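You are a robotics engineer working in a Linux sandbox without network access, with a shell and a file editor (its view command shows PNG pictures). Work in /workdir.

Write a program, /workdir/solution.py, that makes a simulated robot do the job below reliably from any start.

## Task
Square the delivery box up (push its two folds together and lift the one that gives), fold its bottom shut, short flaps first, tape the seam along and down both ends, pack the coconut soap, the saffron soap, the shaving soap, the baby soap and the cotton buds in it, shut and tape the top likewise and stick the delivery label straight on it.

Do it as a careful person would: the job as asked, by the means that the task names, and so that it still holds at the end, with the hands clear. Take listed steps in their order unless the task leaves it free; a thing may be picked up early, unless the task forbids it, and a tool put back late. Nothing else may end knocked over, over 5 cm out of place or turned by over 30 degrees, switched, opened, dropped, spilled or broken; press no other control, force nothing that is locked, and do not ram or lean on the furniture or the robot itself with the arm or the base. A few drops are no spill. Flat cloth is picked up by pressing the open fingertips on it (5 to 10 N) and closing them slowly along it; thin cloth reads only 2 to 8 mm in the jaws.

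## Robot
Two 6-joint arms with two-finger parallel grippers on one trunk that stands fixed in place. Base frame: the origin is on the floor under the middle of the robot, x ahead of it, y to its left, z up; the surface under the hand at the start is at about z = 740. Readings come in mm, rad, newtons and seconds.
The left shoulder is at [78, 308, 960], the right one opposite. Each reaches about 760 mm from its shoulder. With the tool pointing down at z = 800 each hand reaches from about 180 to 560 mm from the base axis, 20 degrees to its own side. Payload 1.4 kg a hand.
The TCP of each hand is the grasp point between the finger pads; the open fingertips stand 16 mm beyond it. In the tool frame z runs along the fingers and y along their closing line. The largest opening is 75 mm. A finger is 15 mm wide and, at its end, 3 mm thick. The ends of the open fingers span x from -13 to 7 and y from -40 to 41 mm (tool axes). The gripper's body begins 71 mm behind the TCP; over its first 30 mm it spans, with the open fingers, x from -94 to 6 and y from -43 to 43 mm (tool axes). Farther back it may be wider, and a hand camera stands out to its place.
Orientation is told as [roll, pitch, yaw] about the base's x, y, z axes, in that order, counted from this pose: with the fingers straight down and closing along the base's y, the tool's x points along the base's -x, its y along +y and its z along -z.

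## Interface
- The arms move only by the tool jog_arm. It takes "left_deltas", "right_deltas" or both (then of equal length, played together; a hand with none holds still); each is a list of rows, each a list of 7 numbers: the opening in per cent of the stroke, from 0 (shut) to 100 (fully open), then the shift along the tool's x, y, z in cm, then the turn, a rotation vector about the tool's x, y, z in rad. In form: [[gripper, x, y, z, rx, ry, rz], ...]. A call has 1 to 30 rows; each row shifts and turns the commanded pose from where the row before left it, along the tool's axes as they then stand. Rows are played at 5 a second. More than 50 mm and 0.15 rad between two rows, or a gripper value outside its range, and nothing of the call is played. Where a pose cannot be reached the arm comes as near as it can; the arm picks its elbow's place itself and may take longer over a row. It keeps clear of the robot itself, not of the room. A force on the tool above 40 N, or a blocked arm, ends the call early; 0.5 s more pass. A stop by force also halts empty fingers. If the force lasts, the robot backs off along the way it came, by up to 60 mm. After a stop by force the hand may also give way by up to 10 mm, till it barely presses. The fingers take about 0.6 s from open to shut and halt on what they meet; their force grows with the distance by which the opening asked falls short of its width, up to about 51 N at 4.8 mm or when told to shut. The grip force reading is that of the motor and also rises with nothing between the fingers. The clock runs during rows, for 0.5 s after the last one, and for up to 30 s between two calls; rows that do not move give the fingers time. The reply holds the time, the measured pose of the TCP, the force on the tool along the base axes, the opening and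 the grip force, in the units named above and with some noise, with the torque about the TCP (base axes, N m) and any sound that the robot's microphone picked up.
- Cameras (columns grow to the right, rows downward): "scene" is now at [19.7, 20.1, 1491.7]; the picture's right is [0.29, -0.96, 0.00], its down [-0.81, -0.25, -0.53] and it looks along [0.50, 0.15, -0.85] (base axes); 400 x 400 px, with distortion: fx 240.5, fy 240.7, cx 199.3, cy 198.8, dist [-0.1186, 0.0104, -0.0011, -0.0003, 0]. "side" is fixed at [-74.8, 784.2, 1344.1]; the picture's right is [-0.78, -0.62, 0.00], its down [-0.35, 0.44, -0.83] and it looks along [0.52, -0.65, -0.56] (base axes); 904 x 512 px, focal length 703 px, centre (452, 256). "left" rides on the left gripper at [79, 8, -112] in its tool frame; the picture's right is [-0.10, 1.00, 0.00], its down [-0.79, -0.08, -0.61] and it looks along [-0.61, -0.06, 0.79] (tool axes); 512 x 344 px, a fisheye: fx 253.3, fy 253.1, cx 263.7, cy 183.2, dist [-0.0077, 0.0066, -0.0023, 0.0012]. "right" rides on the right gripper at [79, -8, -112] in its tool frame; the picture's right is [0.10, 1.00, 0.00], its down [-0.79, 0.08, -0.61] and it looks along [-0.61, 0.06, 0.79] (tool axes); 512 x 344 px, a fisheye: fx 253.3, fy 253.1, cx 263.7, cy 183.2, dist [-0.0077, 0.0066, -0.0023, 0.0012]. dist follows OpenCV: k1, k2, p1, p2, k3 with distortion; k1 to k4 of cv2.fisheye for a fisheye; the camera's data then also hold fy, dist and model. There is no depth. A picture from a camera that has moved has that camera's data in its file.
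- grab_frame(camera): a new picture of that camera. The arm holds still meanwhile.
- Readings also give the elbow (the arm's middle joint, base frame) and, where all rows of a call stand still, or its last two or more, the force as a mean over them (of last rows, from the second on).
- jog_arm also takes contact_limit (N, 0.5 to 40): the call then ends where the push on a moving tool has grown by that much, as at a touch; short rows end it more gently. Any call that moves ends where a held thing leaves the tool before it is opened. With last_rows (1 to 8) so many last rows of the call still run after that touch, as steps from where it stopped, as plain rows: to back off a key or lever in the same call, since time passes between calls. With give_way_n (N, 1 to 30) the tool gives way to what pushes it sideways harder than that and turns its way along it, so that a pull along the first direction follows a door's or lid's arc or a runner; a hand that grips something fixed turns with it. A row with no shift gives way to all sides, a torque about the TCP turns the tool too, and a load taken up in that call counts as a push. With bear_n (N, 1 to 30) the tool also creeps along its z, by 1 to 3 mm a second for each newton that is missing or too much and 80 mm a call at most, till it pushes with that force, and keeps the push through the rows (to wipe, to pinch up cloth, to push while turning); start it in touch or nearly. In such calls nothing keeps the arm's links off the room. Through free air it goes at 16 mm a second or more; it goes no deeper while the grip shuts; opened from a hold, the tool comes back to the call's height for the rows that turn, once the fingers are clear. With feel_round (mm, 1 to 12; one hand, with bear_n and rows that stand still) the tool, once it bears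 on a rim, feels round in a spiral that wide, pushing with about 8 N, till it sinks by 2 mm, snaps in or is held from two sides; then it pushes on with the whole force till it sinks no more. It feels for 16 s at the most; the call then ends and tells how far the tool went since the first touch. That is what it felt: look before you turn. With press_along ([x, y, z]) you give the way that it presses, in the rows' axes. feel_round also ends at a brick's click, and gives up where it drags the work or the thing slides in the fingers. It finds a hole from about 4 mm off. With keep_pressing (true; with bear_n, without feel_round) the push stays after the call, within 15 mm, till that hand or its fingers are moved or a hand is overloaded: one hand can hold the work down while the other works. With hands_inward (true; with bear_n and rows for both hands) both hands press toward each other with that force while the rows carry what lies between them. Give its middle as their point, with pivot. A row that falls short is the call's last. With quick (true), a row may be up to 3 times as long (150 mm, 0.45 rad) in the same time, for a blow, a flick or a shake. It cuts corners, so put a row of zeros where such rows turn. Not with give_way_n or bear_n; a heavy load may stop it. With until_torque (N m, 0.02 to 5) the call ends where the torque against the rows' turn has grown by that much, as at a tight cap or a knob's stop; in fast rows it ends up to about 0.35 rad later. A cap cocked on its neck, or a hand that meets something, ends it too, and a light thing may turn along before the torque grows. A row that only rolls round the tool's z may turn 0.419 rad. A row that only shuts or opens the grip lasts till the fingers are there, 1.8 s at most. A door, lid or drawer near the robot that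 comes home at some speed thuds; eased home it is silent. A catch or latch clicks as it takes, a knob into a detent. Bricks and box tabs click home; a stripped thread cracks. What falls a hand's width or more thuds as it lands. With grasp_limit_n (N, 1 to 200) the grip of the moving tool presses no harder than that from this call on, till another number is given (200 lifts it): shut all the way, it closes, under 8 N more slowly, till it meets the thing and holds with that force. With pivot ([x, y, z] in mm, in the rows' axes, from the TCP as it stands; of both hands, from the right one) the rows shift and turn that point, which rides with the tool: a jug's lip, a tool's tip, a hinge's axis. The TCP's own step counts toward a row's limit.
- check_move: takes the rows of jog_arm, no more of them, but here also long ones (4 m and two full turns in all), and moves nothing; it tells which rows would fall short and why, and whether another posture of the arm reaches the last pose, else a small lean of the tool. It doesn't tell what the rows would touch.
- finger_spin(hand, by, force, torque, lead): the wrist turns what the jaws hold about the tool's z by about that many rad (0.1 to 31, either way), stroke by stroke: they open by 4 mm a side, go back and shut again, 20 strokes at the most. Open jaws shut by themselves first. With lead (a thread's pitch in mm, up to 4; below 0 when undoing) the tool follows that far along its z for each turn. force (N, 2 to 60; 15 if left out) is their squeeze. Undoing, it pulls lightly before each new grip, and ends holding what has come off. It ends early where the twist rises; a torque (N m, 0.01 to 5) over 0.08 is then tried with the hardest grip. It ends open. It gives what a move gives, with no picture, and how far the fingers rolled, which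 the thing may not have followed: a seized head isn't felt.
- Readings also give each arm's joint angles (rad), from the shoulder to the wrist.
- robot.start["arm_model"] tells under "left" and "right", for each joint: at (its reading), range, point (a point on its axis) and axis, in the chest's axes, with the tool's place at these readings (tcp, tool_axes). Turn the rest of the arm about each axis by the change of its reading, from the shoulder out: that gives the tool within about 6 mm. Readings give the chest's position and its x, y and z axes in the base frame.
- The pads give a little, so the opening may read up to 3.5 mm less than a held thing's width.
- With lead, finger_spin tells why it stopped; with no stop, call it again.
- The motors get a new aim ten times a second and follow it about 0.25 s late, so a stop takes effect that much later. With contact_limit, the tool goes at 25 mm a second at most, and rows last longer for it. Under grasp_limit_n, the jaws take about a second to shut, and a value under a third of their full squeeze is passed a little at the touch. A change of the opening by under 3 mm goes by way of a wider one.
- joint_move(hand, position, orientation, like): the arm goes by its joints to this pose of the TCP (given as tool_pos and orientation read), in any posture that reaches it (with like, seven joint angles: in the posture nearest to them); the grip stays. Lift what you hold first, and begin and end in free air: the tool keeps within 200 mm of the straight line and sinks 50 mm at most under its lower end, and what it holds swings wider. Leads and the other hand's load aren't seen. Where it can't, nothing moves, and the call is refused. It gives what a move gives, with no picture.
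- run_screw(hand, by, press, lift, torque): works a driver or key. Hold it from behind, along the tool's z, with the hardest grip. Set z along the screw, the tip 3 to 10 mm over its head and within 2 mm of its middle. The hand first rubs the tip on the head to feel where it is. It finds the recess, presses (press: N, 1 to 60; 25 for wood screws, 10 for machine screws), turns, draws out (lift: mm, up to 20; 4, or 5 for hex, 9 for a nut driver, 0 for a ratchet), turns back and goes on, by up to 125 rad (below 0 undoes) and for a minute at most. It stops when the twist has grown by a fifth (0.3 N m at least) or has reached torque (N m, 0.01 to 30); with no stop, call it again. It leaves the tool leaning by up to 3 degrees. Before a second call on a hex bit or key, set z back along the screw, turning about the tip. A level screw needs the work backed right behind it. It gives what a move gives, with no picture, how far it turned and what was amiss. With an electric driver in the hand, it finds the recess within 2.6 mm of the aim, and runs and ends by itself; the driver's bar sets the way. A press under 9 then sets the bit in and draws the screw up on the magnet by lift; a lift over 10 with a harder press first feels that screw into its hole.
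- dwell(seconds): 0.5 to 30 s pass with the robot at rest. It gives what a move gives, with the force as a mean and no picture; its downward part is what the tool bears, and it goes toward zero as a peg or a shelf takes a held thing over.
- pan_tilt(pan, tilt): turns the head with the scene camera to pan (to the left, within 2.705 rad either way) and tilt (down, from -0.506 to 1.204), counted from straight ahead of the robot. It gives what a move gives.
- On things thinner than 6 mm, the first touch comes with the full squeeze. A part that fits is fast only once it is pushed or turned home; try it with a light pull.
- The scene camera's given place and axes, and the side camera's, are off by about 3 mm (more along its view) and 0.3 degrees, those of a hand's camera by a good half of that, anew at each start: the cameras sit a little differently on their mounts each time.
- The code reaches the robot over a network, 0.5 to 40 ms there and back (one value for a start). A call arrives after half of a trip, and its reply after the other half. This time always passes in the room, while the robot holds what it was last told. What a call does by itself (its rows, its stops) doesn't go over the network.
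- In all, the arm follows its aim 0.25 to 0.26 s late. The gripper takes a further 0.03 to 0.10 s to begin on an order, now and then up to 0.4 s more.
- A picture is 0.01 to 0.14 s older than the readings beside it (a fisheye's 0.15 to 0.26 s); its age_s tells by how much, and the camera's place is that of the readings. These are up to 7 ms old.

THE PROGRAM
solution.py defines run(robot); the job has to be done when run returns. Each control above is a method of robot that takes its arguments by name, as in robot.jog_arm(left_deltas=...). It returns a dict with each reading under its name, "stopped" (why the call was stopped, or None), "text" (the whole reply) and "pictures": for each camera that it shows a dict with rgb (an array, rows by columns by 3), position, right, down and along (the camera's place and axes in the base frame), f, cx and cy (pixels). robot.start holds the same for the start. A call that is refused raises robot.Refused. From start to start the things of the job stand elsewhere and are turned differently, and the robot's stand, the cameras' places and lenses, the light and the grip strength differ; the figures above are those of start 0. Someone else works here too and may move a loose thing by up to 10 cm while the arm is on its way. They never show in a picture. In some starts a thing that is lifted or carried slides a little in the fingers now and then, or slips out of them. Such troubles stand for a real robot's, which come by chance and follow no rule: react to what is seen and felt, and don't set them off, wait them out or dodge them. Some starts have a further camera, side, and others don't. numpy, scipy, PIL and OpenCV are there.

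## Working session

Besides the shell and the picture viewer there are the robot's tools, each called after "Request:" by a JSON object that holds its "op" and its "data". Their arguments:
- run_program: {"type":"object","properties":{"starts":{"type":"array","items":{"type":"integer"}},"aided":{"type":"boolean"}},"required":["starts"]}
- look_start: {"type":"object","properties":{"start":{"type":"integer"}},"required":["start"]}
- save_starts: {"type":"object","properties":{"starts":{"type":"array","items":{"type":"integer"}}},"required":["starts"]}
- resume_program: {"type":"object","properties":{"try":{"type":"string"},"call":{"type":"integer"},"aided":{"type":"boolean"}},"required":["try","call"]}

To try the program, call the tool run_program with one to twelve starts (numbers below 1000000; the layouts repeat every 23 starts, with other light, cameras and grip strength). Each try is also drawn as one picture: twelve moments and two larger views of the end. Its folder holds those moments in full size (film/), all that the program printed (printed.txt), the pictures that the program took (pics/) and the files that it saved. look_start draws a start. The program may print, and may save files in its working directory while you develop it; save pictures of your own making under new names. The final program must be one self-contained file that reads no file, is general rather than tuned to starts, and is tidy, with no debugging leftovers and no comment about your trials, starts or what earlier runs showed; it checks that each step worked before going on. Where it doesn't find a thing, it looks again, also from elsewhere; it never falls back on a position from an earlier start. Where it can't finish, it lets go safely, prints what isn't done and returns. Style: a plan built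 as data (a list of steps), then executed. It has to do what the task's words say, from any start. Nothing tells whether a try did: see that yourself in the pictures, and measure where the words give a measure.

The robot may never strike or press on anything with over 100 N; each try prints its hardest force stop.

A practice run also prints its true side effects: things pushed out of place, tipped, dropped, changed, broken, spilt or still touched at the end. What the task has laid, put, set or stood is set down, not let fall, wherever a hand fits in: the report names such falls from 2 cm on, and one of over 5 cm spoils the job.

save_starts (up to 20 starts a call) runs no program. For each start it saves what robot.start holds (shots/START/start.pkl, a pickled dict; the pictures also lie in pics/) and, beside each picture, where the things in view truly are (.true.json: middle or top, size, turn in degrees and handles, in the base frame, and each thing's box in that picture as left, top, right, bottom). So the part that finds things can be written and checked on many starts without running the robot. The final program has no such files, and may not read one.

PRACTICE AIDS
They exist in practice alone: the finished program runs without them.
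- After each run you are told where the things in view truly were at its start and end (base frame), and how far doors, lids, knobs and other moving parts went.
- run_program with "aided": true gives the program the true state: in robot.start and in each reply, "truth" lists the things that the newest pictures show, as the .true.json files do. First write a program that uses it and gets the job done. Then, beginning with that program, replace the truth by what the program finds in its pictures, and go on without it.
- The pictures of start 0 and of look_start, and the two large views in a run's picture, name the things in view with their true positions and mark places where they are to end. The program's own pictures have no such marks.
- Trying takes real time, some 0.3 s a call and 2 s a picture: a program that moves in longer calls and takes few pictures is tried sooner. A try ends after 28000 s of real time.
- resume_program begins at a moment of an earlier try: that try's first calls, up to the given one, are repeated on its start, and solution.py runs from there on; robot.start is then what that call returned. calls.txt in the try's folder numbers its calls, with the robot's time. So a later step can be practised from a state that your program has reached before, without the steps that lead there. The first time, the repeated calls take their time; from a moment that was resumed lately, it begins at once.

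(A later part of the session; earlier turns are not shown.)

```bash
cd /workdir && cat src/i_goods.py
```

```text
from h_box import *

# ----------------------------------------------------------------------------------------------
# Picking things up and setting them down
# ----------------------------------------------------------------------------------------------

# Where each packet goes in the box (x, y, yaw, lean about its length), and how it is held (shift, tilt):
# the hand fits in only with its camera toward an end wall and tilted up.
SLOTS = {
    "coconut soap": (50, 31, 0, 7, 3, 2),
    "saffron soap": (50, -31, 0, -8, 4, 4),
    "shaving soap": (-45, -31, 180, 13, -5, 16),
    "baby soap": (52, 0, 0, 0, 8, 8),
    "cotton buds": (-50, 28, 180, -6, 4, 4),
}
BOX_FLOOR = 2 * CARD
PACKET_GRIP, FARTHEST_SLIDE, PAD_GIVE = 22, 20.0, 1.0
PARTING = pose((61, 0, 29), aimed(math.pi, -7 * DEG)) @ pose(-TIP)
HOLD_DOUBT = vec(0.004, 0, 0.004, 0, 0.3, 0)


def size_of(job, name):
    return 2 * job.kinds[name].seen[0][1]


def tipped(job, name):
    """The packet as it would be on its other long side."""
    return packet(job.kinds[name].colour, size_of(job, name)[[0, 2, 1]])


def carried_balls(job, name, grasp):
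    """Balls in the tool frame that stand for a held thing; grasp is the tool's pose in the thing's frame."""
    solid = placed(inv(grasp), job.kinds[name].solid)
    points = np.unique(lattice([(T, np.maximum(half - 10, 0)) for T, half in solid], 32).round(), axis=0)
    return np.c_[points, np.full(len(points), min(13, 3 + min(half.min() for _, half in solid)))]


def hold(job, hand, name, grasp, weight, centre):
    slides = (0, FARTHEST_SLIDE) if name in GOODS else (0,)
    balls = np.vstack([carried_balls(job, name, shifted(grasp, slide * Z)) for slide in slides])
    job.arms[hand].carry(weight, apply(inv(grasp), centre), balls)
    job.held[hand] = name, grasp
    job.things.pop(name, None)
    job.places.pop(name, None)


def look_anew(job, name):
    """Finds a thing that is not where it was; a packet may have tipped over."""
    job.things.pop(name, None)
    job.places.pop(name, None)
    views, kinds = job.watch_box(), None
    job.travel(**PARKED)
    if name in GOODS:
        colour, (length, width, height) = GOODS[name]
        kinds = [packet(colour, size) for size in ((length, width, height), (length, height, width), (height, width, length))]
    job.locate(name, job.look("scene") + views[1:], kinds)


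def strayed_packets(job):
    """Finds the packets anew that no longer show where they stood on the bench, and returns their names."""
    def shows(name):
        kind, T, screens = job.kinds[name], job.places[name], job.blocks([name])
        seen, score = kind.refine(views, T, screens)
        job.note("|", name[:3], score, apart(seen, T)[0])
        return score > 0.5 and apart(seen, T)[0] < 13 or not nearest_views(views, apply(T, kind.patch), screens)

    job.travel(**PARKED)
    views = job.look("scene")
    before = {name: job.places.get(name, HERE) for name in GOODS if name not in job.packed}
    for name in [name for name in before if name not in job.places or not shows(name)]:
        look_anew(job, name)
    return [name for name, T in before.items() if np.linalg.norm((job.places[name] - T)[:2, 3]) > 12]


def still_there(job, hand, name):
    """Looks at a thing from close by, corrects its place, and tells whether it has stayed near that."""
    expected, views = job.places.pop(name), job.look(hand)
    seen, score = job.kinds[name].refine(views, expected, job.blocks([name]), (12, 6, 3))
    job.note("close look", name, score, apart(seen, expected))
    if name in GOODS and score < 0.65:
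        other, fit = tipped(job, name).refine(views, expected, job.blocks([name]), (12, 6, 3))
        job.note("|", "tipped", fit)
        if fit > max(0.7, score + 0.2):
            job.kinds[name] = tipped(job, name)
            job.put(name, other)
            return False
    if score > 0.38:
        job.put(name, seen)
    return name in job.places and max(vec(*apart(seen, expected)) / (8, 9 * DEG)) < 1


def reach_for(job, name, choose):
    """Brings the open fingers round a thing, watching it on the way; returns the hand and the rest of the choice."""
    for _ in range(5):
        if name not in job.places:
            look_anew(job, name)
        hand, approach, gap, *rest = choose()
        start = job.above(hand, job.places[name] @ approach, 85)
        job.make_way(hand, [start, job.places[name] @ approach])
        job.open_to(**{hand: STROKE})
        job.travel(**{hand: start})
        for distance in (36, 0):
            if not still_there(job, hand, name):
                break
            job.open_to(**{hand: gap})
            job.arrive(**{hand: job.above(hand, job.places[name] @ approach, distance)})
        else:
            if still_there(job, hand, name):
                return hand, *rest
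        job.follow(**{hand: start})
    raise Trouble(f"the {name} is not to be found twice in one place")


def sinks_to(job, hand, T):
    """Lowers the hand gently, and tells whether nothing but its own friction has held it up."""
    for _ in range(2):
        job.feel(8, GENTLE, **{hand: T})
        job.note("|", -job.arms[hand].shortfall()[2])
        if job.arms[hand].shortfall()[2] > -8:
            return True
    return False


def set_down(job, hand, T, gap, rise=45):
    """Lowers the held thing to the pose T unless it meets something, lets go of it and draws the hand up."""
    arm, (name, grasp) = job.arms[hand], job.held[hand]
    job.arrive(**{hand: job.above(hand, T @ grasp, 60, Z)})
    for height in (36, 18, 5, 3):
        if not sinks_to(job, hand, job.above(hand, T @ grasp, height, Z)):
            job.follow(**{hand: job.above(hand, T @ grasp, 60, Z)})
            raise Trouble(f"the {name} met something on its way down")
        if arm.gap < 10:
            raise Trouble(f"the {name} slipped out of the fingers")
    arm.carry()
    job.follow(3, **{hand: Aim(T @ grasp, -Z, trim=arm.aim.trim)})
    job.grip(**{hand: min(STROKE, max(gap, arm.gap + 7))})
    del job.held[hand]
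    job.put(name, flat_pose(*T[:2, 3], heading(T[:3, 0])))
    job.follow(**{hand: job.above(hand, arm.aim.pose, rise, Z)})


def packet_grasp(size, shift, tilt, depth=14.0):
    return pose((shift, 0, size[2] - depth), aimed(math.pi, -tilt * DEG)) @ pose(-TIP)


def packet_approach(size, grasp, about, lean):
    """The grasp from either end, and leaning about the packet's length; the packet comes round as the jaws shut."""
    return pose(R=rot(Z, math.pi * (about > 0))) @ turn_about(grasp[:3, 3] - 8 * Z, X, lean * DEG) @ grasp


def ease_of_picking(job, hand, name, T, floor=-np.inf):
    """How comfortably the hand comes down to the pose T and goes up again; the box is given a wider berth."""
    blocks = job.blocks([name, "box"]) + [(middle, half + 10 * abs(job.box.upper_end)) for middle, half in job.box.blocks]
    ease = job.ease(hand, [T, T @ pose((0, 0, -40))], blocks, min(STROKE, size_of(job, name)[1] + 16), floor=floor)
    if ease <= floor:
        return ease
    return min(ease, job.ease(hand, [job.above(hand, T, 85), job.above(hand, T, 65, Z)], blocks, STROKE) + 4)


def best_approach(job, hand, name, place, grasp):
    options = [(packet_approach(size_of(job, name), grasp, about, lean), abs(lean))
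               for lean in (0, -9, 9, -18, 18) for about in (0, 1)]
    best = -np.inf, None
    for approach, lean in options:
        ease = min(8, ease_of_picking(job, hand, name, place @ approach, best[0])) - lean / 6
        best = max(best, (ease, approach), key=merit)
        if ease == 8:
            break
    return best


def lift_packet(job, hand, name, grasp):
    size, arm = size_of(job, name), job.arms[hand]
    job.grip(PACKET_GRIP, **{hand: 0})
    if not min(size) - 6 < arm.gap < size[1] + 14:
        del job.places[name]
        raise Trouble(f"the fingers missed the {name}")
    job.note("|", "gap", arm.gap - size[1])
    if abs(arm.gap + PAD_GIVE - size[2]) < min(3, abs(arm.gap + PAD_GIVE - size[1])):
        job.kinds[name] = tipped(job, name)
    hold(job, hand, name, grasp, 0.8, Z * size[2] / 2)
    job.follow(**{hand: job.above(hand, arm.aim.pose, 65, Z)})


def free_grasp(job, hand, name):
    """The easiest way of all for the hand to take a packet: its ease, the approach, the opening and the grasp."""
    def grasps(values):
        grasp = packet_grasp(size, values[3], values[2], min(size[2] - 14, 20 + 0.25 * abs(values[1])))
        return packet_approach(size, grasp, *values[:2]), min(STROKE, size[1] + 18 + abs(values[1]) / 2), grasp

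    def score(values, floor):
        ease = ease_of_picking(job, hand, name, job.places[name] @ grasps(values)[0], floor)
        return min(10, 3 * ease) - np.abs(values[1:]) @ (0.1, 0.04, 0.1)

    size = size_of(job, name)
    ease, values = best_choice(score, (-1, -42, -50, -12), (1, 42, 20, 12), [(-1, 0, 0, 0), (1, 0, 0, 0)], 300, 9.5)
    return ease, *grasps(values)


def move_packet(job, name):
    """Sets a packet down out of the way, where it is easy to take for packing."""
    def choose():
        options = []
        for hand in SIDE:
            ease, approach, gap, grasp = free_grasp(job, hand, name)
            worth, spot = parking_spot(job, hand, name, grasp) if ease > -4 - 5 * job.failures else (0, None)
            job.note("move", name, hand, ease, worth, spot)
            if spot is not None:
                options.append((ease + worth, hand, approach, gap, grasp, spot))
        if not options:
            raise Trouble(f"the {name} cannot be moved to a free place")
        return max(options, key=merit)[1:]

    hand, grasp, spot = reach_for(job, name, choose)
    lift_packet(job, hand, name, grasp)
    put_aside(job, hand, spot)


def put_aside(job, hand, spot):
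    name, grasp = job.held[hand]
    if spot is None:
        raise Trouble(f"the bench has no free place for the {name}")
    job.travel(**{hand: job.above(hand, spot @ grasp, 65, Z)})
    see_hanging(job, hand, job.look(hand))
    set_down(job, hand, spot, min(STROKE, size_of(job, name)[1] + 16))


def parking_spot(job, hand, name, grasp):
    """The best free place for a packet, and its worth; till the packing begins, it should be out of the work's way."""
    def slack(points):
        return np.min([job.clutter(points) - 14, block_distance(blocks, points) - 20, job.ground.inside(points) - 15,
                       block_distance(blocks, points + 50 * Z) - 20, job.ground.litter(points) - 9, spare(points) + 18], axis=0)

    def spare(points):
        return job.spare(points) + 1000 * (job.box.upper_end == TOP)

    size, blocks = size_of(job, name), job.blocks([name, "table"])
    middles = job.random.uniform((180, -420, TABLE + 12), (680, 640, TABLE + 12), (80000, 3))
    middles = middles[slack(middles) > size[1] / 2 - 2]
    yaws = job.random.uniform(-math.pi, math.pi, len(middles))
    rims = lattice([(HERE, size * (0.5, 0.5, 0))], 25)[::2] @ turns(Z, yaws).transpose(0, 2, 1) + middles[:, None]
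    slacks, best = slack(rims).min(1), (-np.inf, None)
    for index in np.flatnonzero(slacks > 0)[:1200]:
        spot, outside = flat_pose(*middles[index, :2], yaws[index]), spare(rims[index]).min() - 5
        worth = 1.3 * min(0, outside) - abs(min(slacks[index], outside) - 6) / 12
        worth -= apart(spot, job.places.get(name, job.arms[hand].reading))[0] / 150
        worth -= max(0, np.linalg.norm((spot[:3, 3] - arm_base("left"))[:2]) - 500) / 25
        if worth + 8 > best[0]:
            ease = min(8, ease_of_picking(job, hand, name, spot @ grasp, 3))
            if ease > 3 and worth + ease > best[0]:
                for_box = packet_grasp(size, *SLOTS[name][4:])
                ease = min(ease, max(-20, best_approach(job, "left", name, spot, for_box)[0]))
                best = max(best, (worth + ease, spot), key=merit)
    return best


# ----------------------------------------------------------------------------------------------
# Packing
# ----------------------------------------------------------------------------------------------

def packing_frame(job):
    """A level frame on the middle of the box's floor."""
    F = job.box.frame(heading(job.stations["packing"][:3, 0]))
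    return shifted(F, Z * (TABLE + BOX_FLOOR - F[2, 3]))


def in_slot(F, size, slot):
    """The packet's pose in the slot, and the grasp for it."""
    x, y, yaw, lean, shift, tilt = slot
    T = flat_pose(x, y, yaw * DEG, size[1] / 2 * abs(math.sin(lean * DEG))) @ pose(R=rot(X, lean * DEG))
    return F @ T, packet_grasp(size, shift, tilt)


def way_out(job, T):
    """Poses that take the left hand from T straight up out of the box."""
    return [job.eased("left", shifted(T, rise * Z)) for rise in (60, 85, 125, 180)]


def ease_of_slot(job, name, slot, floor=-np.inf):
    F, size = packing_frame(job), size_of(job, name)
    T, grasp = in_slot(F, size, slot)
    blocks = job.box.blocks + [part for other in job.packed for part in job.things[other]]
    body = lattice(placed(shifted(T, 12 * Z), job.kinds[name].solid), 20)
    to_walls = vec(LENGTH, WIDTH) / 2 - np.abs(apply(inv(F), body)[:, :2])
    reserved = [part for other, kept in SLOTS.items() if other != name and other not in job.packed
                for part in placed(in_slot(F, size_of(job, other), kept)[0], job.kinds[other].solid)]
    worst = min(block_distance(blocks, body).min(), block_distance(blocks + reserved, body).min() + 8, to_walls.min())
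    if worst <= floor:
        return worst
    poses = [shifted(T, rise * Z) @ grasp for rise in (0, 14, 60, 85)]
    return min(worst, 2 + job.ease("left", poses, blocks, size[1] + 4, floor=floor))


def note_packed(job, name):
    job.kinds[name] = packet(GOODS[name][0], size_of(job, name), BOX_FLOOR)
    job.packed[name] = inv(job.box.pose) @ job.places.pop(name)


def look_into_box(job):
    job.open_to(left=STROKE)
    job.travel(left=way_out(job, packing_frame(job) @ PARTING)[-1])
    see_packed(job, job.look("scene", *SIDE))


def widen_gap(job, name):
    """Where two packets flank the slot closely, opens the jaws between them, which pushes them to the walls."""
    def enters(T):
        job.follow(left=shifted(job.arms["left"].aim.pose, Z * max(0, T[2, 3] + 30 - job.arms["left"].aim.pose[2, 3])))
        job.arrive(left=shifted(T, 30 * Z))
        return sinks_to(job, "left", shifted(T, 6 * Z))

    F = packing_frame(job)
    spots = {other: apply(inv(F), corners(job.things[other])) for other in job.packed}
    flanks = sorted((spot[:, 1].mean(), other) for other, spot in spots.items() if abs(spot[:, 0].mean() - SLOTS[name][0]) < 30)
    if len(flanks) != 2:
        return
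    low, high = spots[flanks[0][1]][:, 1].max(), spots[flanks[1][1]][:, 1].min()
    job.note("gap", low, high)
    if not 8 < high - low < size_of(job, name)[1] + 24:
        return
    T = F @ pose(Y * (low + high) / 2) @ PARTING
    job.open_to(left=0)
    job.travel(left=way_out(job, T)[-1])
    job.follow(left=way_out(job, T)[::-1])
    if any(enters(T @ pose(aside * Y)) for aside in (0, -7, 7)):
        T = F @ PARTING
        job.arrive(left=T)
        for gap in range(8, 57, 8):
            job.grip(left=gap)
        job.grip(left=20)
        for y, other in flanks:
            shift = math.copysign(35 + size_of(job, other)[1] / 2, y) - y
            job.packed[other] = inv(job.box.pose) @ shifted(job.box.pose @ job.packed[other], shift * F[:3, 1])
    job.follow(15, left=way_out(job, T))
    look_into_box(job)


def pack(job, name):
    """Sets a packet into its slot, or as near to that as the packets before it allow."""
    def score(slot, floor):
        ease = ease_of_slot(job, name, slot, floor)
        return min(6, ease, 5 * ease) - np.abs(slot - SLOTS[name]).sum() / 12

    def choose():
        for least in (2 * (job.failures < 2), 0, 0):
            size = size_of(job, name)
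            ease, slot = best_choice(score, (-75, -55, -30, -18, 16 - size[0] / 2, 0), (75, 55, 210, 18, size[0] / 2 - 16, 32),
                                     [SLOTS[name], *SLOTS.values()], 500, 5)
            picking, approach = best_approach(job, "left", name, job.places[name], packet_grasp(size, *slot[4:]))
            job.note("slot", ease, picking, slot)
            if ease_of_slot(job, name, slot) < -3:
                raise Trouble(f"the box has no room for the {name}")
            if picking > least:
                return "left", approach, min(STROKE, size[1] + 20), slot
            move_packet(job, name)
        raise Trouble(f"the {name} cannot be held so that it goes into the box")

    if name not in job.places and name not in job.packed:
        look_anew(job, name)
    if name in job.places and (np.abs((inv(job.box.pose) @ job.places[name])[:2, 3]) < vec(LENGTH, WIDTH) / 2).all():
        note_packed(job, name)
    bring_box(job, job.stations["packing"])
    if job.failures:
        look_into_box(job)
    if name in job.packed:
        return
    widen_gap(job, name)
    slot = reach_for(job, name, choose)[1]
    size = size_of(job, name)
    T, grasp = in_slot(packing_frame(job), size, slot)
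    lift_packet(job, "left", name, grasp)
    job.travel(left=way_out(job, T @ grasp)[-1])
    views = job.look("scene", *SIDE)
    job.see_box(views, rigid=True)
    T, grasp = in_slot(packing_frame(job), size, slot)[0], see_hanging(job, "left", views[1:])
    job.follow(left=way_out(job, T @ grasp)[::-1])
    set_down(job, "left", T, size[1] + 8, 22)
    note_packed(job, name)
    job.follow(15, left=way_out(job, T @ grasp))
    job.grip(left=STROKE)
    see_packed(job, job.look("scene", *SIDE))


def see_packed(job, views):
    """Finds how the packets now stand in the box."""
    job.see_box(views, rigid=True)
    for name, T in job.packed.items():
        seen, score = job.kinds[name].refine(views, job.box.pose @ T, job.blocks([name]), (9, 5, 3))
        job.note("packed", name, score, apart(seen, job.box.pose @ T), inv(job.box.frame(1.2)) @ seen)
        if score > 0.4:
            job.packed[name] = inv(job.box.pose) @ seen
    job.put_box(job.box)


def see_hold(job, hand, views):
    """Finds how the held thing has slid and turned between the pads, and returns the grasp as it now is."""
    name, grasp = job.held[hand]
    kind, tool = job.kinds[name], job.arms[hand].tool()
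    seats = [view.pose for view in views]

    def slid(values):
        return pose(values[:3], rot(values[3:6], 1)) @ inv(grasp)

    def shape(values):
        return placed(tool @ slid(values), kind.seen)

    def cameras(values):
        return [T if view.camera == hand else shifted(T, values[6:]) for view, T in zip(views, seats)]

    seeds = [vec(x, 0, z, 0, turn * DEG, 0) for turn in range(-21, 22, 7) for x in (-14, -7, 0, 7, 14)
             for z in (-7, 0, 7, 14, 21)]
    start = max(seeds, key=lambda seed: contrast(views, shape(seed), kind.colour)[0] - np.abs(seed) @ HOLD_DOUBT)
    values, share = settle(views, shape, np.r_[start, 0, 0, 0], vec(3, 0.5, 3, 0.02, 0.08, 0.02, 1, 1, 1), kind.colour,
                           (), (12, 6, 3), cameras)
    job.note("hold", name, share, values[:3], values[3:6] / DEG, values[6:])
    if share > (0.25 if name == "gun" else 0.4):
        job.held[hand] = name, inv(slid(values))
    return job.held[hand][1]


def see_hanging(job, hand, views):
    """Shifts the planned grasp so that the held packet's foot comes down where it should, however it has slid."""
    name, grasp = job.held[hand]
    hanging = corners(placed(grasp @ inv(see_hold(job, hand, views)), job.kinds[name].solid))
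    job.held[hand] = name, shifted(grasp, -vec(*hanging.mean(0)[:2], hanging[:, 2].min()))
    return job.held[hand][1]
```

```bash
cd /workdir && cat src/k_label.py; cat dev/t8.py; cat dev/st.sh; cat dev/dry.py
```

```text
from j_tape import *

# ----------------------------------------------------------------------------------------------
# The label
# ----------------------------------------------------------------------------------------------

# Held by a corner, the label turns by about this much as it is pressed flat.
LABEL_TWIST = 1.2 * DEG


def label_approach(job, hand):
    """The ease of taking the label's corner which overhangs the feeder, and the hand's pose for it in the label's frame."""
    def approach(values):
        R = aimed(-s * values[0] * DEG, values[1] * DEG, -s * math.copysign(SQUARE, values[2]))
        return pose((-39, 28 * s, 0), R) @ pose((0, 0, -4))

    def score(values, floor):
        T = job.places["feeder"] @ LABEL_ON_FEEDER @ approach(values)
        ease = job.ease(hand, [T, T @ pose((0, 0, -40)), job.above(hand, T, 80), shifted(T, 100 * Z)], blocks, 20)
        return min(8, ease / 2, 2 * job.ease(hand, [T], feeder, 0)) - abs(values[0] - 70) / 15 - abs(values[1] - 45) / 10

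    s, feeder = SIDE[hand], placed(job.places["feeder"], FEEDER)
    blocks = job.blocks(["feeder", "box", *GOODS]) + Box(job.stations["taping"], SQUARE, dict.fromkeys(FLAPS, SQUARE)).blocks
    ease, values = best_choice(score, (40, 28, -1), (110, 65, 1), [(70, 45, 1), (70, 38, 1)], 200, 7.5)
    job.note("label", hand, ease, values)
    return ease + s * job.places["feeder"][1, 3] / 200, approach(values)


def take_label(job):
    if job.held:
        return
    job.travel(**PARKED)
    kind, screens = job.kinds["feeder"], job.blocks(["feeder"])
    views = job.look("scene")
    seen, score = kind.refine(views, job.places["feeder"], screens)
    if score < SURE:
        job.locate("feeder", views)
    hand = max(SIDE, key=lambda hand: SIDE[hand] * (label_place(job) - job.box.pose)[1, 3])
    approach = label_approach(job, hand)[1]
    arm, upper = job.arms[hand], np.sign(approach[2, 1])

    def jaws(gap):
        return job.places["feeder"] @ LABEL_ON_FEEDER @ approach @ pose((0, upper * gap / 2, 0))

    aside = -25 * unit(jaws(0)[:3, 2] * (1, 1, 0))
    job.open_to(**{hand: STROKE})
    job.travel(**{hand: job.above(hand, jaws(0), 80)})
    seen, score = kind.refine(job.look(hand), job.places["feeder"], screens, (12, 6, 3))
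    job.note("label seen", score, apart(seen, job.places["feeder"]))
    if score < SURE:
        raise Trouble("the label does not show on the feeder")
    job.put("feeder", seen)
    job.open_to(**{hand: 36})
    job.follow(**{hand: [shifted(jaws(36), aside + 25 * Z), shifted(jaws(36), aside)]})
    job.arrive(6, **{hand: jaws(36)})
    for gap in (20, 10, 0):
        job.open_to(**{hand: gap})
        job.follow(4, **{hand: jaws(gap)})
    for pace, rise in ((4, 30), (4, 45), (7, 100)):
        # The robot may take the thin label for lost as it comes off its backing; the cameras settle that.
        with contextlib.suppress(Stopped):
            job.follow(pace, **{hand: shifted(jaws(0), rise * Z)})
    job.note("label gap", arm.gap)
    normal = upper * approach[:3, 1]
    into_jaws = turn_about(approach[:3, 3] + 4 * approach[:3, 2], unit(np.cross(normal, Z)), math.acos(normal[2]))
    hold(job, hand, "label", into_jaws @ approach, 0, np.zeros(3))
    job.things["feeder"] = placed(seen, FEEDER)


def label_place(job):
    """The middle of the front top flap, with the label's length along the seam."""
    F = job.box.frame()
    return F @ pose((0, -36 * np.sign(job.box.pose[:3, 1] @ F[:3, 1]), LID))


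def stick_label(job):
    """Lays the label's free edge on the box, presses it on with the other hand and lets go of the rest."""
    take_label(job)
    hand = next(iter(job.held))
    helper, s = job.other(hand).hand, SIDE[hand]

    def laid(tilt, height=0.0):
        place = label_place(job) @ pose(R=rot(Z, s * LABEL_TWIST))
        return shifted(place @ turn_about(-29 * s * Y, X, s * tilt * DEG) @ job.held[hand][1], height * Z)

    def pressing(values, x, y, height=0.0, force=0.0):
        D = label_place(job)
        spot = apply(D, (x, s * y, height + 7 * math.sin(values[1] * DEG)))
        return tip_at(spot, D[:3, :3] @ aimed(s * values[0] * DEG, values[1] * DEG), -force * Z)

    job.make_way(hand, [laid(20, 35)])
    job.travel(**{hand: laid(20, 35)})
    target = label_place(job)[:3, 3] + 40 * Z
    job.travel(**{helper: job.view_of(helper, target, sorted(-s * vec(70, 150)), (40, 70), (220, 290))})
    views = job.look("scene", helper)
    job.see_box(views, rigid=True)
    grasp = see_hold(job, hand, views)
    if contrast(views, placed(job.arms[hand].tool() @ inv(grasp), LABEL), "white")[0] < 0.4:
        del job.held[hand]
        raise Trouble("the label is not between the fingers")
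    job.arms[hand].carry()
    blocks = job.blocks(["box"])
    away = -unit(laid(0)[:3, 2] * (1, 1, 0))
    tilt = max(range(10, 31, 2),
               key=lambda tilt: min(6, job.ease(hand, [laid(tilt), shifted(laid(tilt), 40 * away)], blocks, 12)) - tilt / 10)
    beside = job.arms[hand].body(job.arms[hand].posture_for(laid(tilt))[0], 12)
    ease, values = best_choice(lambda values, floor: job.ease(helper, [pressing(values, 8, -18), pressing(values, 8, -18, 30)],
                                                              blocks, 45, beside, floor), (75, 10), (105, 50), tries=60, enough=25)
    job.note("label tilt", tilt, ease, values)
    job.open_to(**{helper: 45})
    job.arrive(**{hand: laid(tilt, 8)})
    job.travel(**{helper: pressing(values, 8, -18, 35)})
    job.arrive(3, 0.8, **{hand: laid(tilt, 3)})
    job.feel(3, **{hand: laid(tilt, -1)})
    job.follow(5, **{helper: [pressing(values, 8, -18), pressing(values, 8, -18, 0, 12)]})
    job.wait(1)
    free = shifted(laid(tilt), 5 * Z)
    job.open_to(**{hand: 12})
    job.follow(**{hand: free})
    del job.held[hand]
    job.follow(4, **{hand: shifted(free, 40 * away)})
    job.travel(**{hand: PARKED[hand]})
    for x, y, last in ((-16, 18, (8, -18)), (16, 18, (-16, 18)), (-16, -10, (16, 18))):
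        job.follow(6, **{helper: [pressing(values, *last), pressing(values, *last, 18), pressing(values, x, y, 18),
                                  pressing(values, x, y), pressing(values, x, y, 0, 10)]})
    job.follow(**{helper: [pressing(values, x, y), pressing(values, x, y, 40)]})


def check_label(job):
    views = job.watch_box()
    job.see_box(views, rigid=True)
    D = label_place(job)
    kind = Kind("white", placed(pose((0, 0, D[2, 3] - TABLE)), LABEL), range(0, 180, 10))
    T, score = kind.find(views, where=block_distance(job.box.blocks, FLOOR + 5 * Z) < 10)
    skew = wrap(heading(T[:3, 0]) - heading(D[:3, 0]), math.pi) / DEG
    job.note("label", score, skew, (T - D)[:2, 3])
    if score < SURE or abs(skew) > 8:
        raise Trouble("the label does not show straight on the box")
"""offline: stations and make_room plans on the surveyed layouts"""
import sys; sys.path.insert(0,'/workdir/dev')
import drv; from drv import *
drv.log=say
class Fake: start=pickle.load(open('/workdir/shots/4/start.pkl','rb'))
def fake(k):
    P,G,A=pickle.load(open(f'/tmp/sc{k}.pkl','rb')); job=XJob(Fake); job.truth={}; job.ground=G; job.things['room']=G.beyond
    for n,T in P.items(): job.put(n,T) if n!='box' else job.put_box(Box(T@LYING,FLAT))
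    return job
if __name__=='__main__':
  for k in eval(sys.argv[1]):
    job=fake(k); t=time.time(); job.note=lambda *w:print(*map(fmt,w[1:]),end=' | '); print(k,fmt(job.box.frame()),end=' '); plan_stations(job); label_approach(job)
    print([n[:3] for n in GOODS if job.spare(lattice(job.things[n])).min()<0],round(time.time()-t))
def load(f):
    job=XJob(Fake); job.__dict__.update(pickle.load(open(glob.glob(f)[0],'rb'))); job.truth={}; return job
def views(run,n):
    "the job as it was at that look, and the views"
    D=sorted(glob.glob(f'/workdir/runs/{run}*'))[0]; job=load(sorted(glob.glob(D+'/ck*.pkl'),key=os.path.getmtime)[-1]); V,d=pickle.load(open(f'{D}/views{n}.pkl','rb')); job.__dict__.update(d); return job,[fat(v) for v in V]
def draw(V,blocks,screens=(),size=420,out='/workdir/view/a.jpg',zoom=None):
    ims=[]
    for v in V:
        o=Outline(v,blocks,screens,4.); p=v.project(corners(blocks)); c=(p.min(0)+p.max(0))/2; s=zoom or size/(1.5*np.ptp(p,axis=0).max()+10)
        M=np.array([[s,0,size/2-s*c[0]],[0,s,size/2-s*c[1]]]); im=cv2.warpAffine(v.rgb,M,(size,size),flags=cv2.INTER_CUBIC); im=(255*(im/255.)**.75).astype(np.uint8)
        for q,k in zip(o.pixels,o.outer): cv2.circle(im,tuple((M@np.r_[q,1]).round().astype(int).tolist()),1,(0,255,0) if k else (255,255,0),-1)
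        ims.append(im)
    cv2.imwrite(out,np.hstack(ims)[...,::-1])
def face_pics(job,V,face,scale=2):
    F=job.box.frame(); ims=[]
    a,b=np.meshgrid(np.arange(120,-120,-1/scale) if face=='top' else np.arange(70,-50,-1/scale),np.arange(60,-60,-1/scale),indexing='ij')
    P=np.dstack([a,b,0*a+LID] if face=='top' else [0*a+(END if face=='far' else -END),b,a])
    for v in V:
        p=v.project(apply(F,P)); im=sample(v.rgb,p).copy(); im[~v.usable(p)]//=2; ims.append((255*(im/255.)**.75).astype(np.uint8))
    return ims
st () 
{ 
    awk -v a="STEP $2 " -v b="STEP $(($2+1)) " 'index($0,a)==1{p=1} index($0,b)==1{p=0} p' runs/${R:-092}_start$1/log.txt | head -${3:-14} | cut -c1-${4:-330}
}
walls () { for d in runs/${R}_start*; do s=${d##*start}; echo -n "$s: "; for k in $*; do echo -n "[$k:"; st $s $k 200 1900 | grep -o "missed [0-9]\|TROUBLE" | head -7| sed 's/missed //;s/TROUBLE/T/' | tr -d '\n'; echo -n "] "; done; echo -n " troubles: "; grep -c TROUBLE $d/log.txt;  done; for d in runs/${R}_start*; do grep "TROUBLE\|  !" $d/log.txt | cut -c1-190 | sed "s/^/${d##*start}/" | head -6; done; }
"""offline dry run of the plan with perfect physics and no vision: dry.py [layouts] [verbose]"""
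import sys,inspect; sys.path.insert(0,'/workdir/dev')
from t8 import *
import i_goods,j_tape,k_label,f_things
class Dry(XJob):
    def call(s,control,**kw):
        s.n+=1; fs=[]; f=sys._getframe()
        while f: fs.append(f.f_code.co_name); f=f.f_back
        s.t+=kw.get('seconds',0)+(0.5+0.2*max([len(v) for k,v in kw.items() if 'deltas' in k]) if control=='jog_arm' else 0)
        for h,a in s.arms.items():
            if h+'_deltas' in kw:
                r=np.array(kw[h+'_deltas']); assert np.linalg.norm(r[:,1:4],axis=1).max()<=5 and np.linalg.norm(r[:,4:],axis=1).max()<=.15 and 0<=r[0,0]<=100
                a.reading=forward(h,(a.posture_for(a.aim.pose)[0]-a.zeros+UNREAD_FLEX*inverse(h,a.command)[0])/(1+UNREAD_FLEX))
                g={'pinch':2.4,'lift_packet':31,'take_gun':21.8,'slide_gun':38}
                if a.opening>0: a.gap=a.opening; a.stop=0
                else:
                    if 'grip' in fs: a.stop=max(g.get(n,0) for n in fs)
                    a.gap=getattr(a,'stop',0)
        if control=='jog_arm':
            (p,ra),(q,rb)=(arm_balls(h,inverse(h,a.command)[0],hand_balls(a.gap)) for h,a in s.arms.items()); d=(cdist(p[0],q[0])-ra[:,None]-rb).min()
            if d<14: s.warn[('arms',fs[[i for i,n in enumerate(fs) if n not in('call','play','follow','feel','arrive','grip','travel','step')][0]])]=round(d)
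        if control=='joint_move':
            a=s.arms[kw['hand']]; C=pose(kw['position'],Rotation.from_euler('xyz',kw['orientation']).as_matrix()@DOWN); q=inverse(a.hand,C)[0]
            a.reading=forward(a.hand,q-SOFTNESS*a.levers(q,a.weight_at)[:,2]*a.weight); s.warn['heave']=s.warn.get('heave',0)+1
        s.heard+=' rip,'*(('roll_along' in fs)*(s.n%2)+3*('down_the_near_end' in fs))
        return dict(text='',stopped=None)
    def look(s,*c): s.pics+=len(c); return [None]*len(c)
    def see_box(s,views=None,loose=(),rigid=False): views or s.watch_box(); return 0
Kind.refine=lambda s,v,T,*a:(T,1.0)
for m in (i_goods,j_tape,k_label): m.see_hold=lambda job,h,v:job.held[h][1]
j_tape.tape_votes=lambda job,v:1.0*(SEAM_SPOTS>15) if job.__dict__.__setitem__('odd',not getattr(job,'odd',0)) or job.odd else np.ones(12)
k_label.contrast=lambda *a:[1]
i_goods.nearest_views=lambda *a:[]
for k in eval(sys.argv[1]):
    job=load(f'/workdir/runs/086_start{k}/ck1.pkl') if os.path.exists(f'/workdir/runs/086_start{k}') else fake(k); job.__class__=Dry; job.__dict__.pop('rips',0); job.heard=''; job.steepest_lean=26; job.most_sag=USUAL_SAG; job.keep=0; job.pics=0; job.warn={}; job.gun_home=job.places["gun"]; job.feeder_home=job.places["feeder"]; t=time.time(); out=[]
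    Kind.find=lambda s,*a,**k:(job.gun_home if s.colour=='red' else label_place(job),1.0)
    def note(*w):
        if len(sys.argv)>2 and w[0] in sys.argv[2].split(','): say('   ',*w)
    if len(sys.argv)>3: explain(job,sys.modules[sys.argv[3]])
    job.note=note; job.travel(**PARKED)
    for i,(name,step,*args) in list(enumerate(PLAN))[1:]:
        pickle.dump({k:v for k,v in job.__dict__.items() if k not in('robot','note')},open(f'/tmp/pre{k}.pkl','wb'))
        try: step(job,*args)
        except Exception as e:
            tb=traceback.extract_tb(e.__traceback__); print(k,f'FAILED step {i}: {e!r} '+' '.join(f'{f.name}:{f.lineno}' for f in tb[1:])); del job.note; pickle.dump({k:v for k,v in job.__dict__.items() if k!='robot'},open(f'/tmp/fail{k}.pkl','wb')); break
    else: print(k,'ok calls',job.n,'pics',job.pics,'t',round(job.t),'cpu',round(time.time()-t),job.warn)
```

```bash
cd /workdir && . dev/st.sh; R=113; st 111 1 8 200; st 111 2 30 200;  st 111 12 40 220; ls runs/113_start111 | head -50 | tr '\n' ' '; grep -n "def why" -A22 dev/drv.py; grep -n "def explain" -A22 dev/drv.py
```

```text
STEP 1 call 63 t 127: choose where to work 
   63 station taping -0.82 [421 132 0.07] 
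   63 station folding 9.0 [432 19 84] 
   63 station packing 11 [426 44 70] 
   63 station laying 12 [413 32 -0.37] 
   63 station squaring -12 [509 110 4.0] 
   cpu 8.9 
STEP 2 call 63 t 127: make room 
   63 feeder 72 82 10 475 
   63 rest -16 [-102 -34 5.4 10] 
   63 slide -13 [-62 43 -8.8 0.23 -0.12 0.00] 
   66 close look gun 0.92 (3.3 0.02) 
   71 close look gun 0.91 (0.18 0.00) 
   76 close look gun 0.88 (1.6 0.01) 
   92 close look gun 0.22 (8.4 0.00) 
   100 gun 0.93 <656 -123 -68> | coc 0.95 2.6 | saf -0.02 0.00 | sha 0.75 2.4 | bab 0.63 4.5 | cot 0.75 2.4 
   109 saffron soap 0.87 <457 368 77> 
   112 saffron soap 0.91 <459 368 78> 
   cpu 22 
STEP 12 call 418 t 803: turn the box over 
   418 tip -9.6 [20 -12 71 58 0.09 70 70 -0.46] 
   418 TROUBLE the hands have no room to turn the box turn_up:158 tip_forward:162 
   425 box 0.88 [-3 -1 0 89] | coc 0.95 2.5 | saf 0.87 3.0 | sha 0.77 2.0 | bab 0.67 4.6 | cot 0.75 3.0 
   427 tip -13 [-0.74 5.9 77 64 -1.0 77 40 -1.0] 
   427 TROUBLE the hands have no room to turn the box turn_up:158 tip_forward:162 
   433 box 0.88 [-1 1 0 89] | coc 0.95 2.4 | saf 0.86 3.1 | sha 0.71 1.6 | bab 0.70 4.9 | cot 0.75 2.7 
   435 tip 4.1 [-2.4 -0.46 70 60 0.21 45 53 -0.24] 
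   445 box 0.84 [-3 -1 -1 89] 
   445 tip -13 [-0.23 3.5 76 60 -1.0 32 67 -1.0] 
   445 TROUBLE the hands have no room to turn the box turn_up:158 tip_forward:162 
   451 box 0.86 [0 0 1 90] | coc 0.94 2.5 | saf 0.87 2.7 | sha 0.75 1.5 | bab 0.69 4.6 | cot 0.84 2.1 
   453 tip -13 [-0.12 3.0 74 61 -1.0 70 49 -1.0] 
   453 TROUBLE the hands have no room to turn the box turn_up:158 tip_forward:162 
FAILED step 12 call 453: Trouble('the hands have no room to turn the box') attempt:255 turn_up:158 tip_forward:162 
calls.txt ck0.pkl ck1.pkl ck10.pkl ck11.pkl ck12.pkl ck2.pkl ck3.pkl ck4.pkl ck5.pkl ck6.pkl ck7.pkl ck8.pkl ck9.pkl film film.png log.txt pics printed.txt solution.py views100.pkl views102.pkl views107.pkl views109.pkl views112.pkl views118.pkl views12.pkl views128.pkl views142.pkl views144.pkl views149.pkl views15.pkl views159.pkl views173.pkl views175.pkl views18.pkl views180.pkl views190.pkl views200.pkl views21.pkl views210.pkl views234.pkl views24.pkl views244.pkl views264.pkl views27.pkl views279.pkl views29.pkl views297.pkl views3.pkl 79:def why(job,hand,poses,blocks,gap=None,beside=None,floor=0,touched=()):
80-    a=job.arms[hand]; out=[]
81-    for T in poses:
82-        q,m=a.posture_for(T.pose if isinstance(T,Aim) else T); c,r=a.body(q,gap); c=c[0]
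83-        jm=np.minimum(q-JOINT_LOW,JOINT_HIGH-q); o=[(100*m,'q%d'%(jm.argmin()+1) if jm.min()<=m+1e-2 else 'reach')]
84-        ids={id(b):n for n,B in job.things.items() for b in B}
85-        ds=[(block_distance([b],c)-r,ids.get(id(b),'?')) for b in blocks]+[(job.clutter(c)-r,'clutter')]
86-        if touched: ds.append((np.where(np.arange(len(r))<2*len(FINGER_BALLS),99,block_distance(touched,c)+10-r),'touched'))
87-        if beside is not None: ds.append(((cdist(c,beside[0].reshape(-1,3))-beside[1]).min(1)-10-r,'arm'))
88-        o+=[(d.min(),f'{n}/{d.argmin()}') for d,n in ds]; out.append('%.0f:%s'%min(o))
89-    return hand[0]+' '+' '.join(out)
90-def explain(job,mod):
91-    "after each best_choice in mod, tell what limits the best"
92-    def bc(score,*a,**k):
93-        r=best_choice(score,*a,**k); e=job.ease; o=[]
94-        job.ease=lambda *a,**k:(o.append(why(job,*a,**k)),e(*a,**k))[1]; score(r[1],-np.inf); del job.ease
95-        if r[0]<3: log('      why',r[0],r[1],' | '.join(o))
96-        return r
97-    mod.best_choice=bc
98-def spy(job):
99-    "after each feel with the gun, log the truth"
100-    f=job.feel
101-    def feel(*a,**k):
90:def explain(job,mod):
91-    "after each best_choice in mod, tell what limits the best"
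92-    def bc(score,*a,**k):
93-        r=best_choice(score,*a,**k); e=job.ease; o=[]
94-        job.ease=lambda *a,**k:(o.append(why(job,*a,**k)),e(*a,**k))[1]; score(r[1],-np.inf); del job.ease
95-        if r[0]<3: log('      why',r[0],r[1],' | '.join(o))
96-        return r
97-    mod.best_choice=bc
98-def spy(job):
99-    "after each feel with the gun, log the truth"
100-    f=job.feel
101-    def feel(*a,**k):
102-        f(*a,**k)
103-        if 'right' not in k or 'right' not in job.held: return
104-        r=job.robot.grab_frame(camera='scene'); job.n+=1; T={t['name']:t for t in r['truth']}; g=T.get('red tape gun'); A=job.arms['right']; aim=A.aim
105-        ws=[T[n]['centre'] for n in ('delivery box','delivery box back wall') if n in T]; c=np.mean(ws,0)
106-        F=job.box.frame(); ro=apply(inv(F),apply(A.tool(),aim.at))
107-        al=unit(aim.push) if aim.push.any() else None
108-        log('     spy kin',ro.round(0),'foot',g and g['foot_top_z'][0]-c[2]+12.5,'gun',g and vec(*g['centre'])-c,g and g['tilt'],'box',c,T['delivery box']['yaw'],T['delivery box']['tilt'],'F',A.push(aim.at,al),'L',job.arms['left'].push())
109-    job.__dict__['feel']=feel
110-    XJob.__getstate__=lambda s:{k:v for k,v in s.__dict__.items() if k!='feel'}
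111-def lags(job):
112-    "after each feel with the gun, log lags"
```

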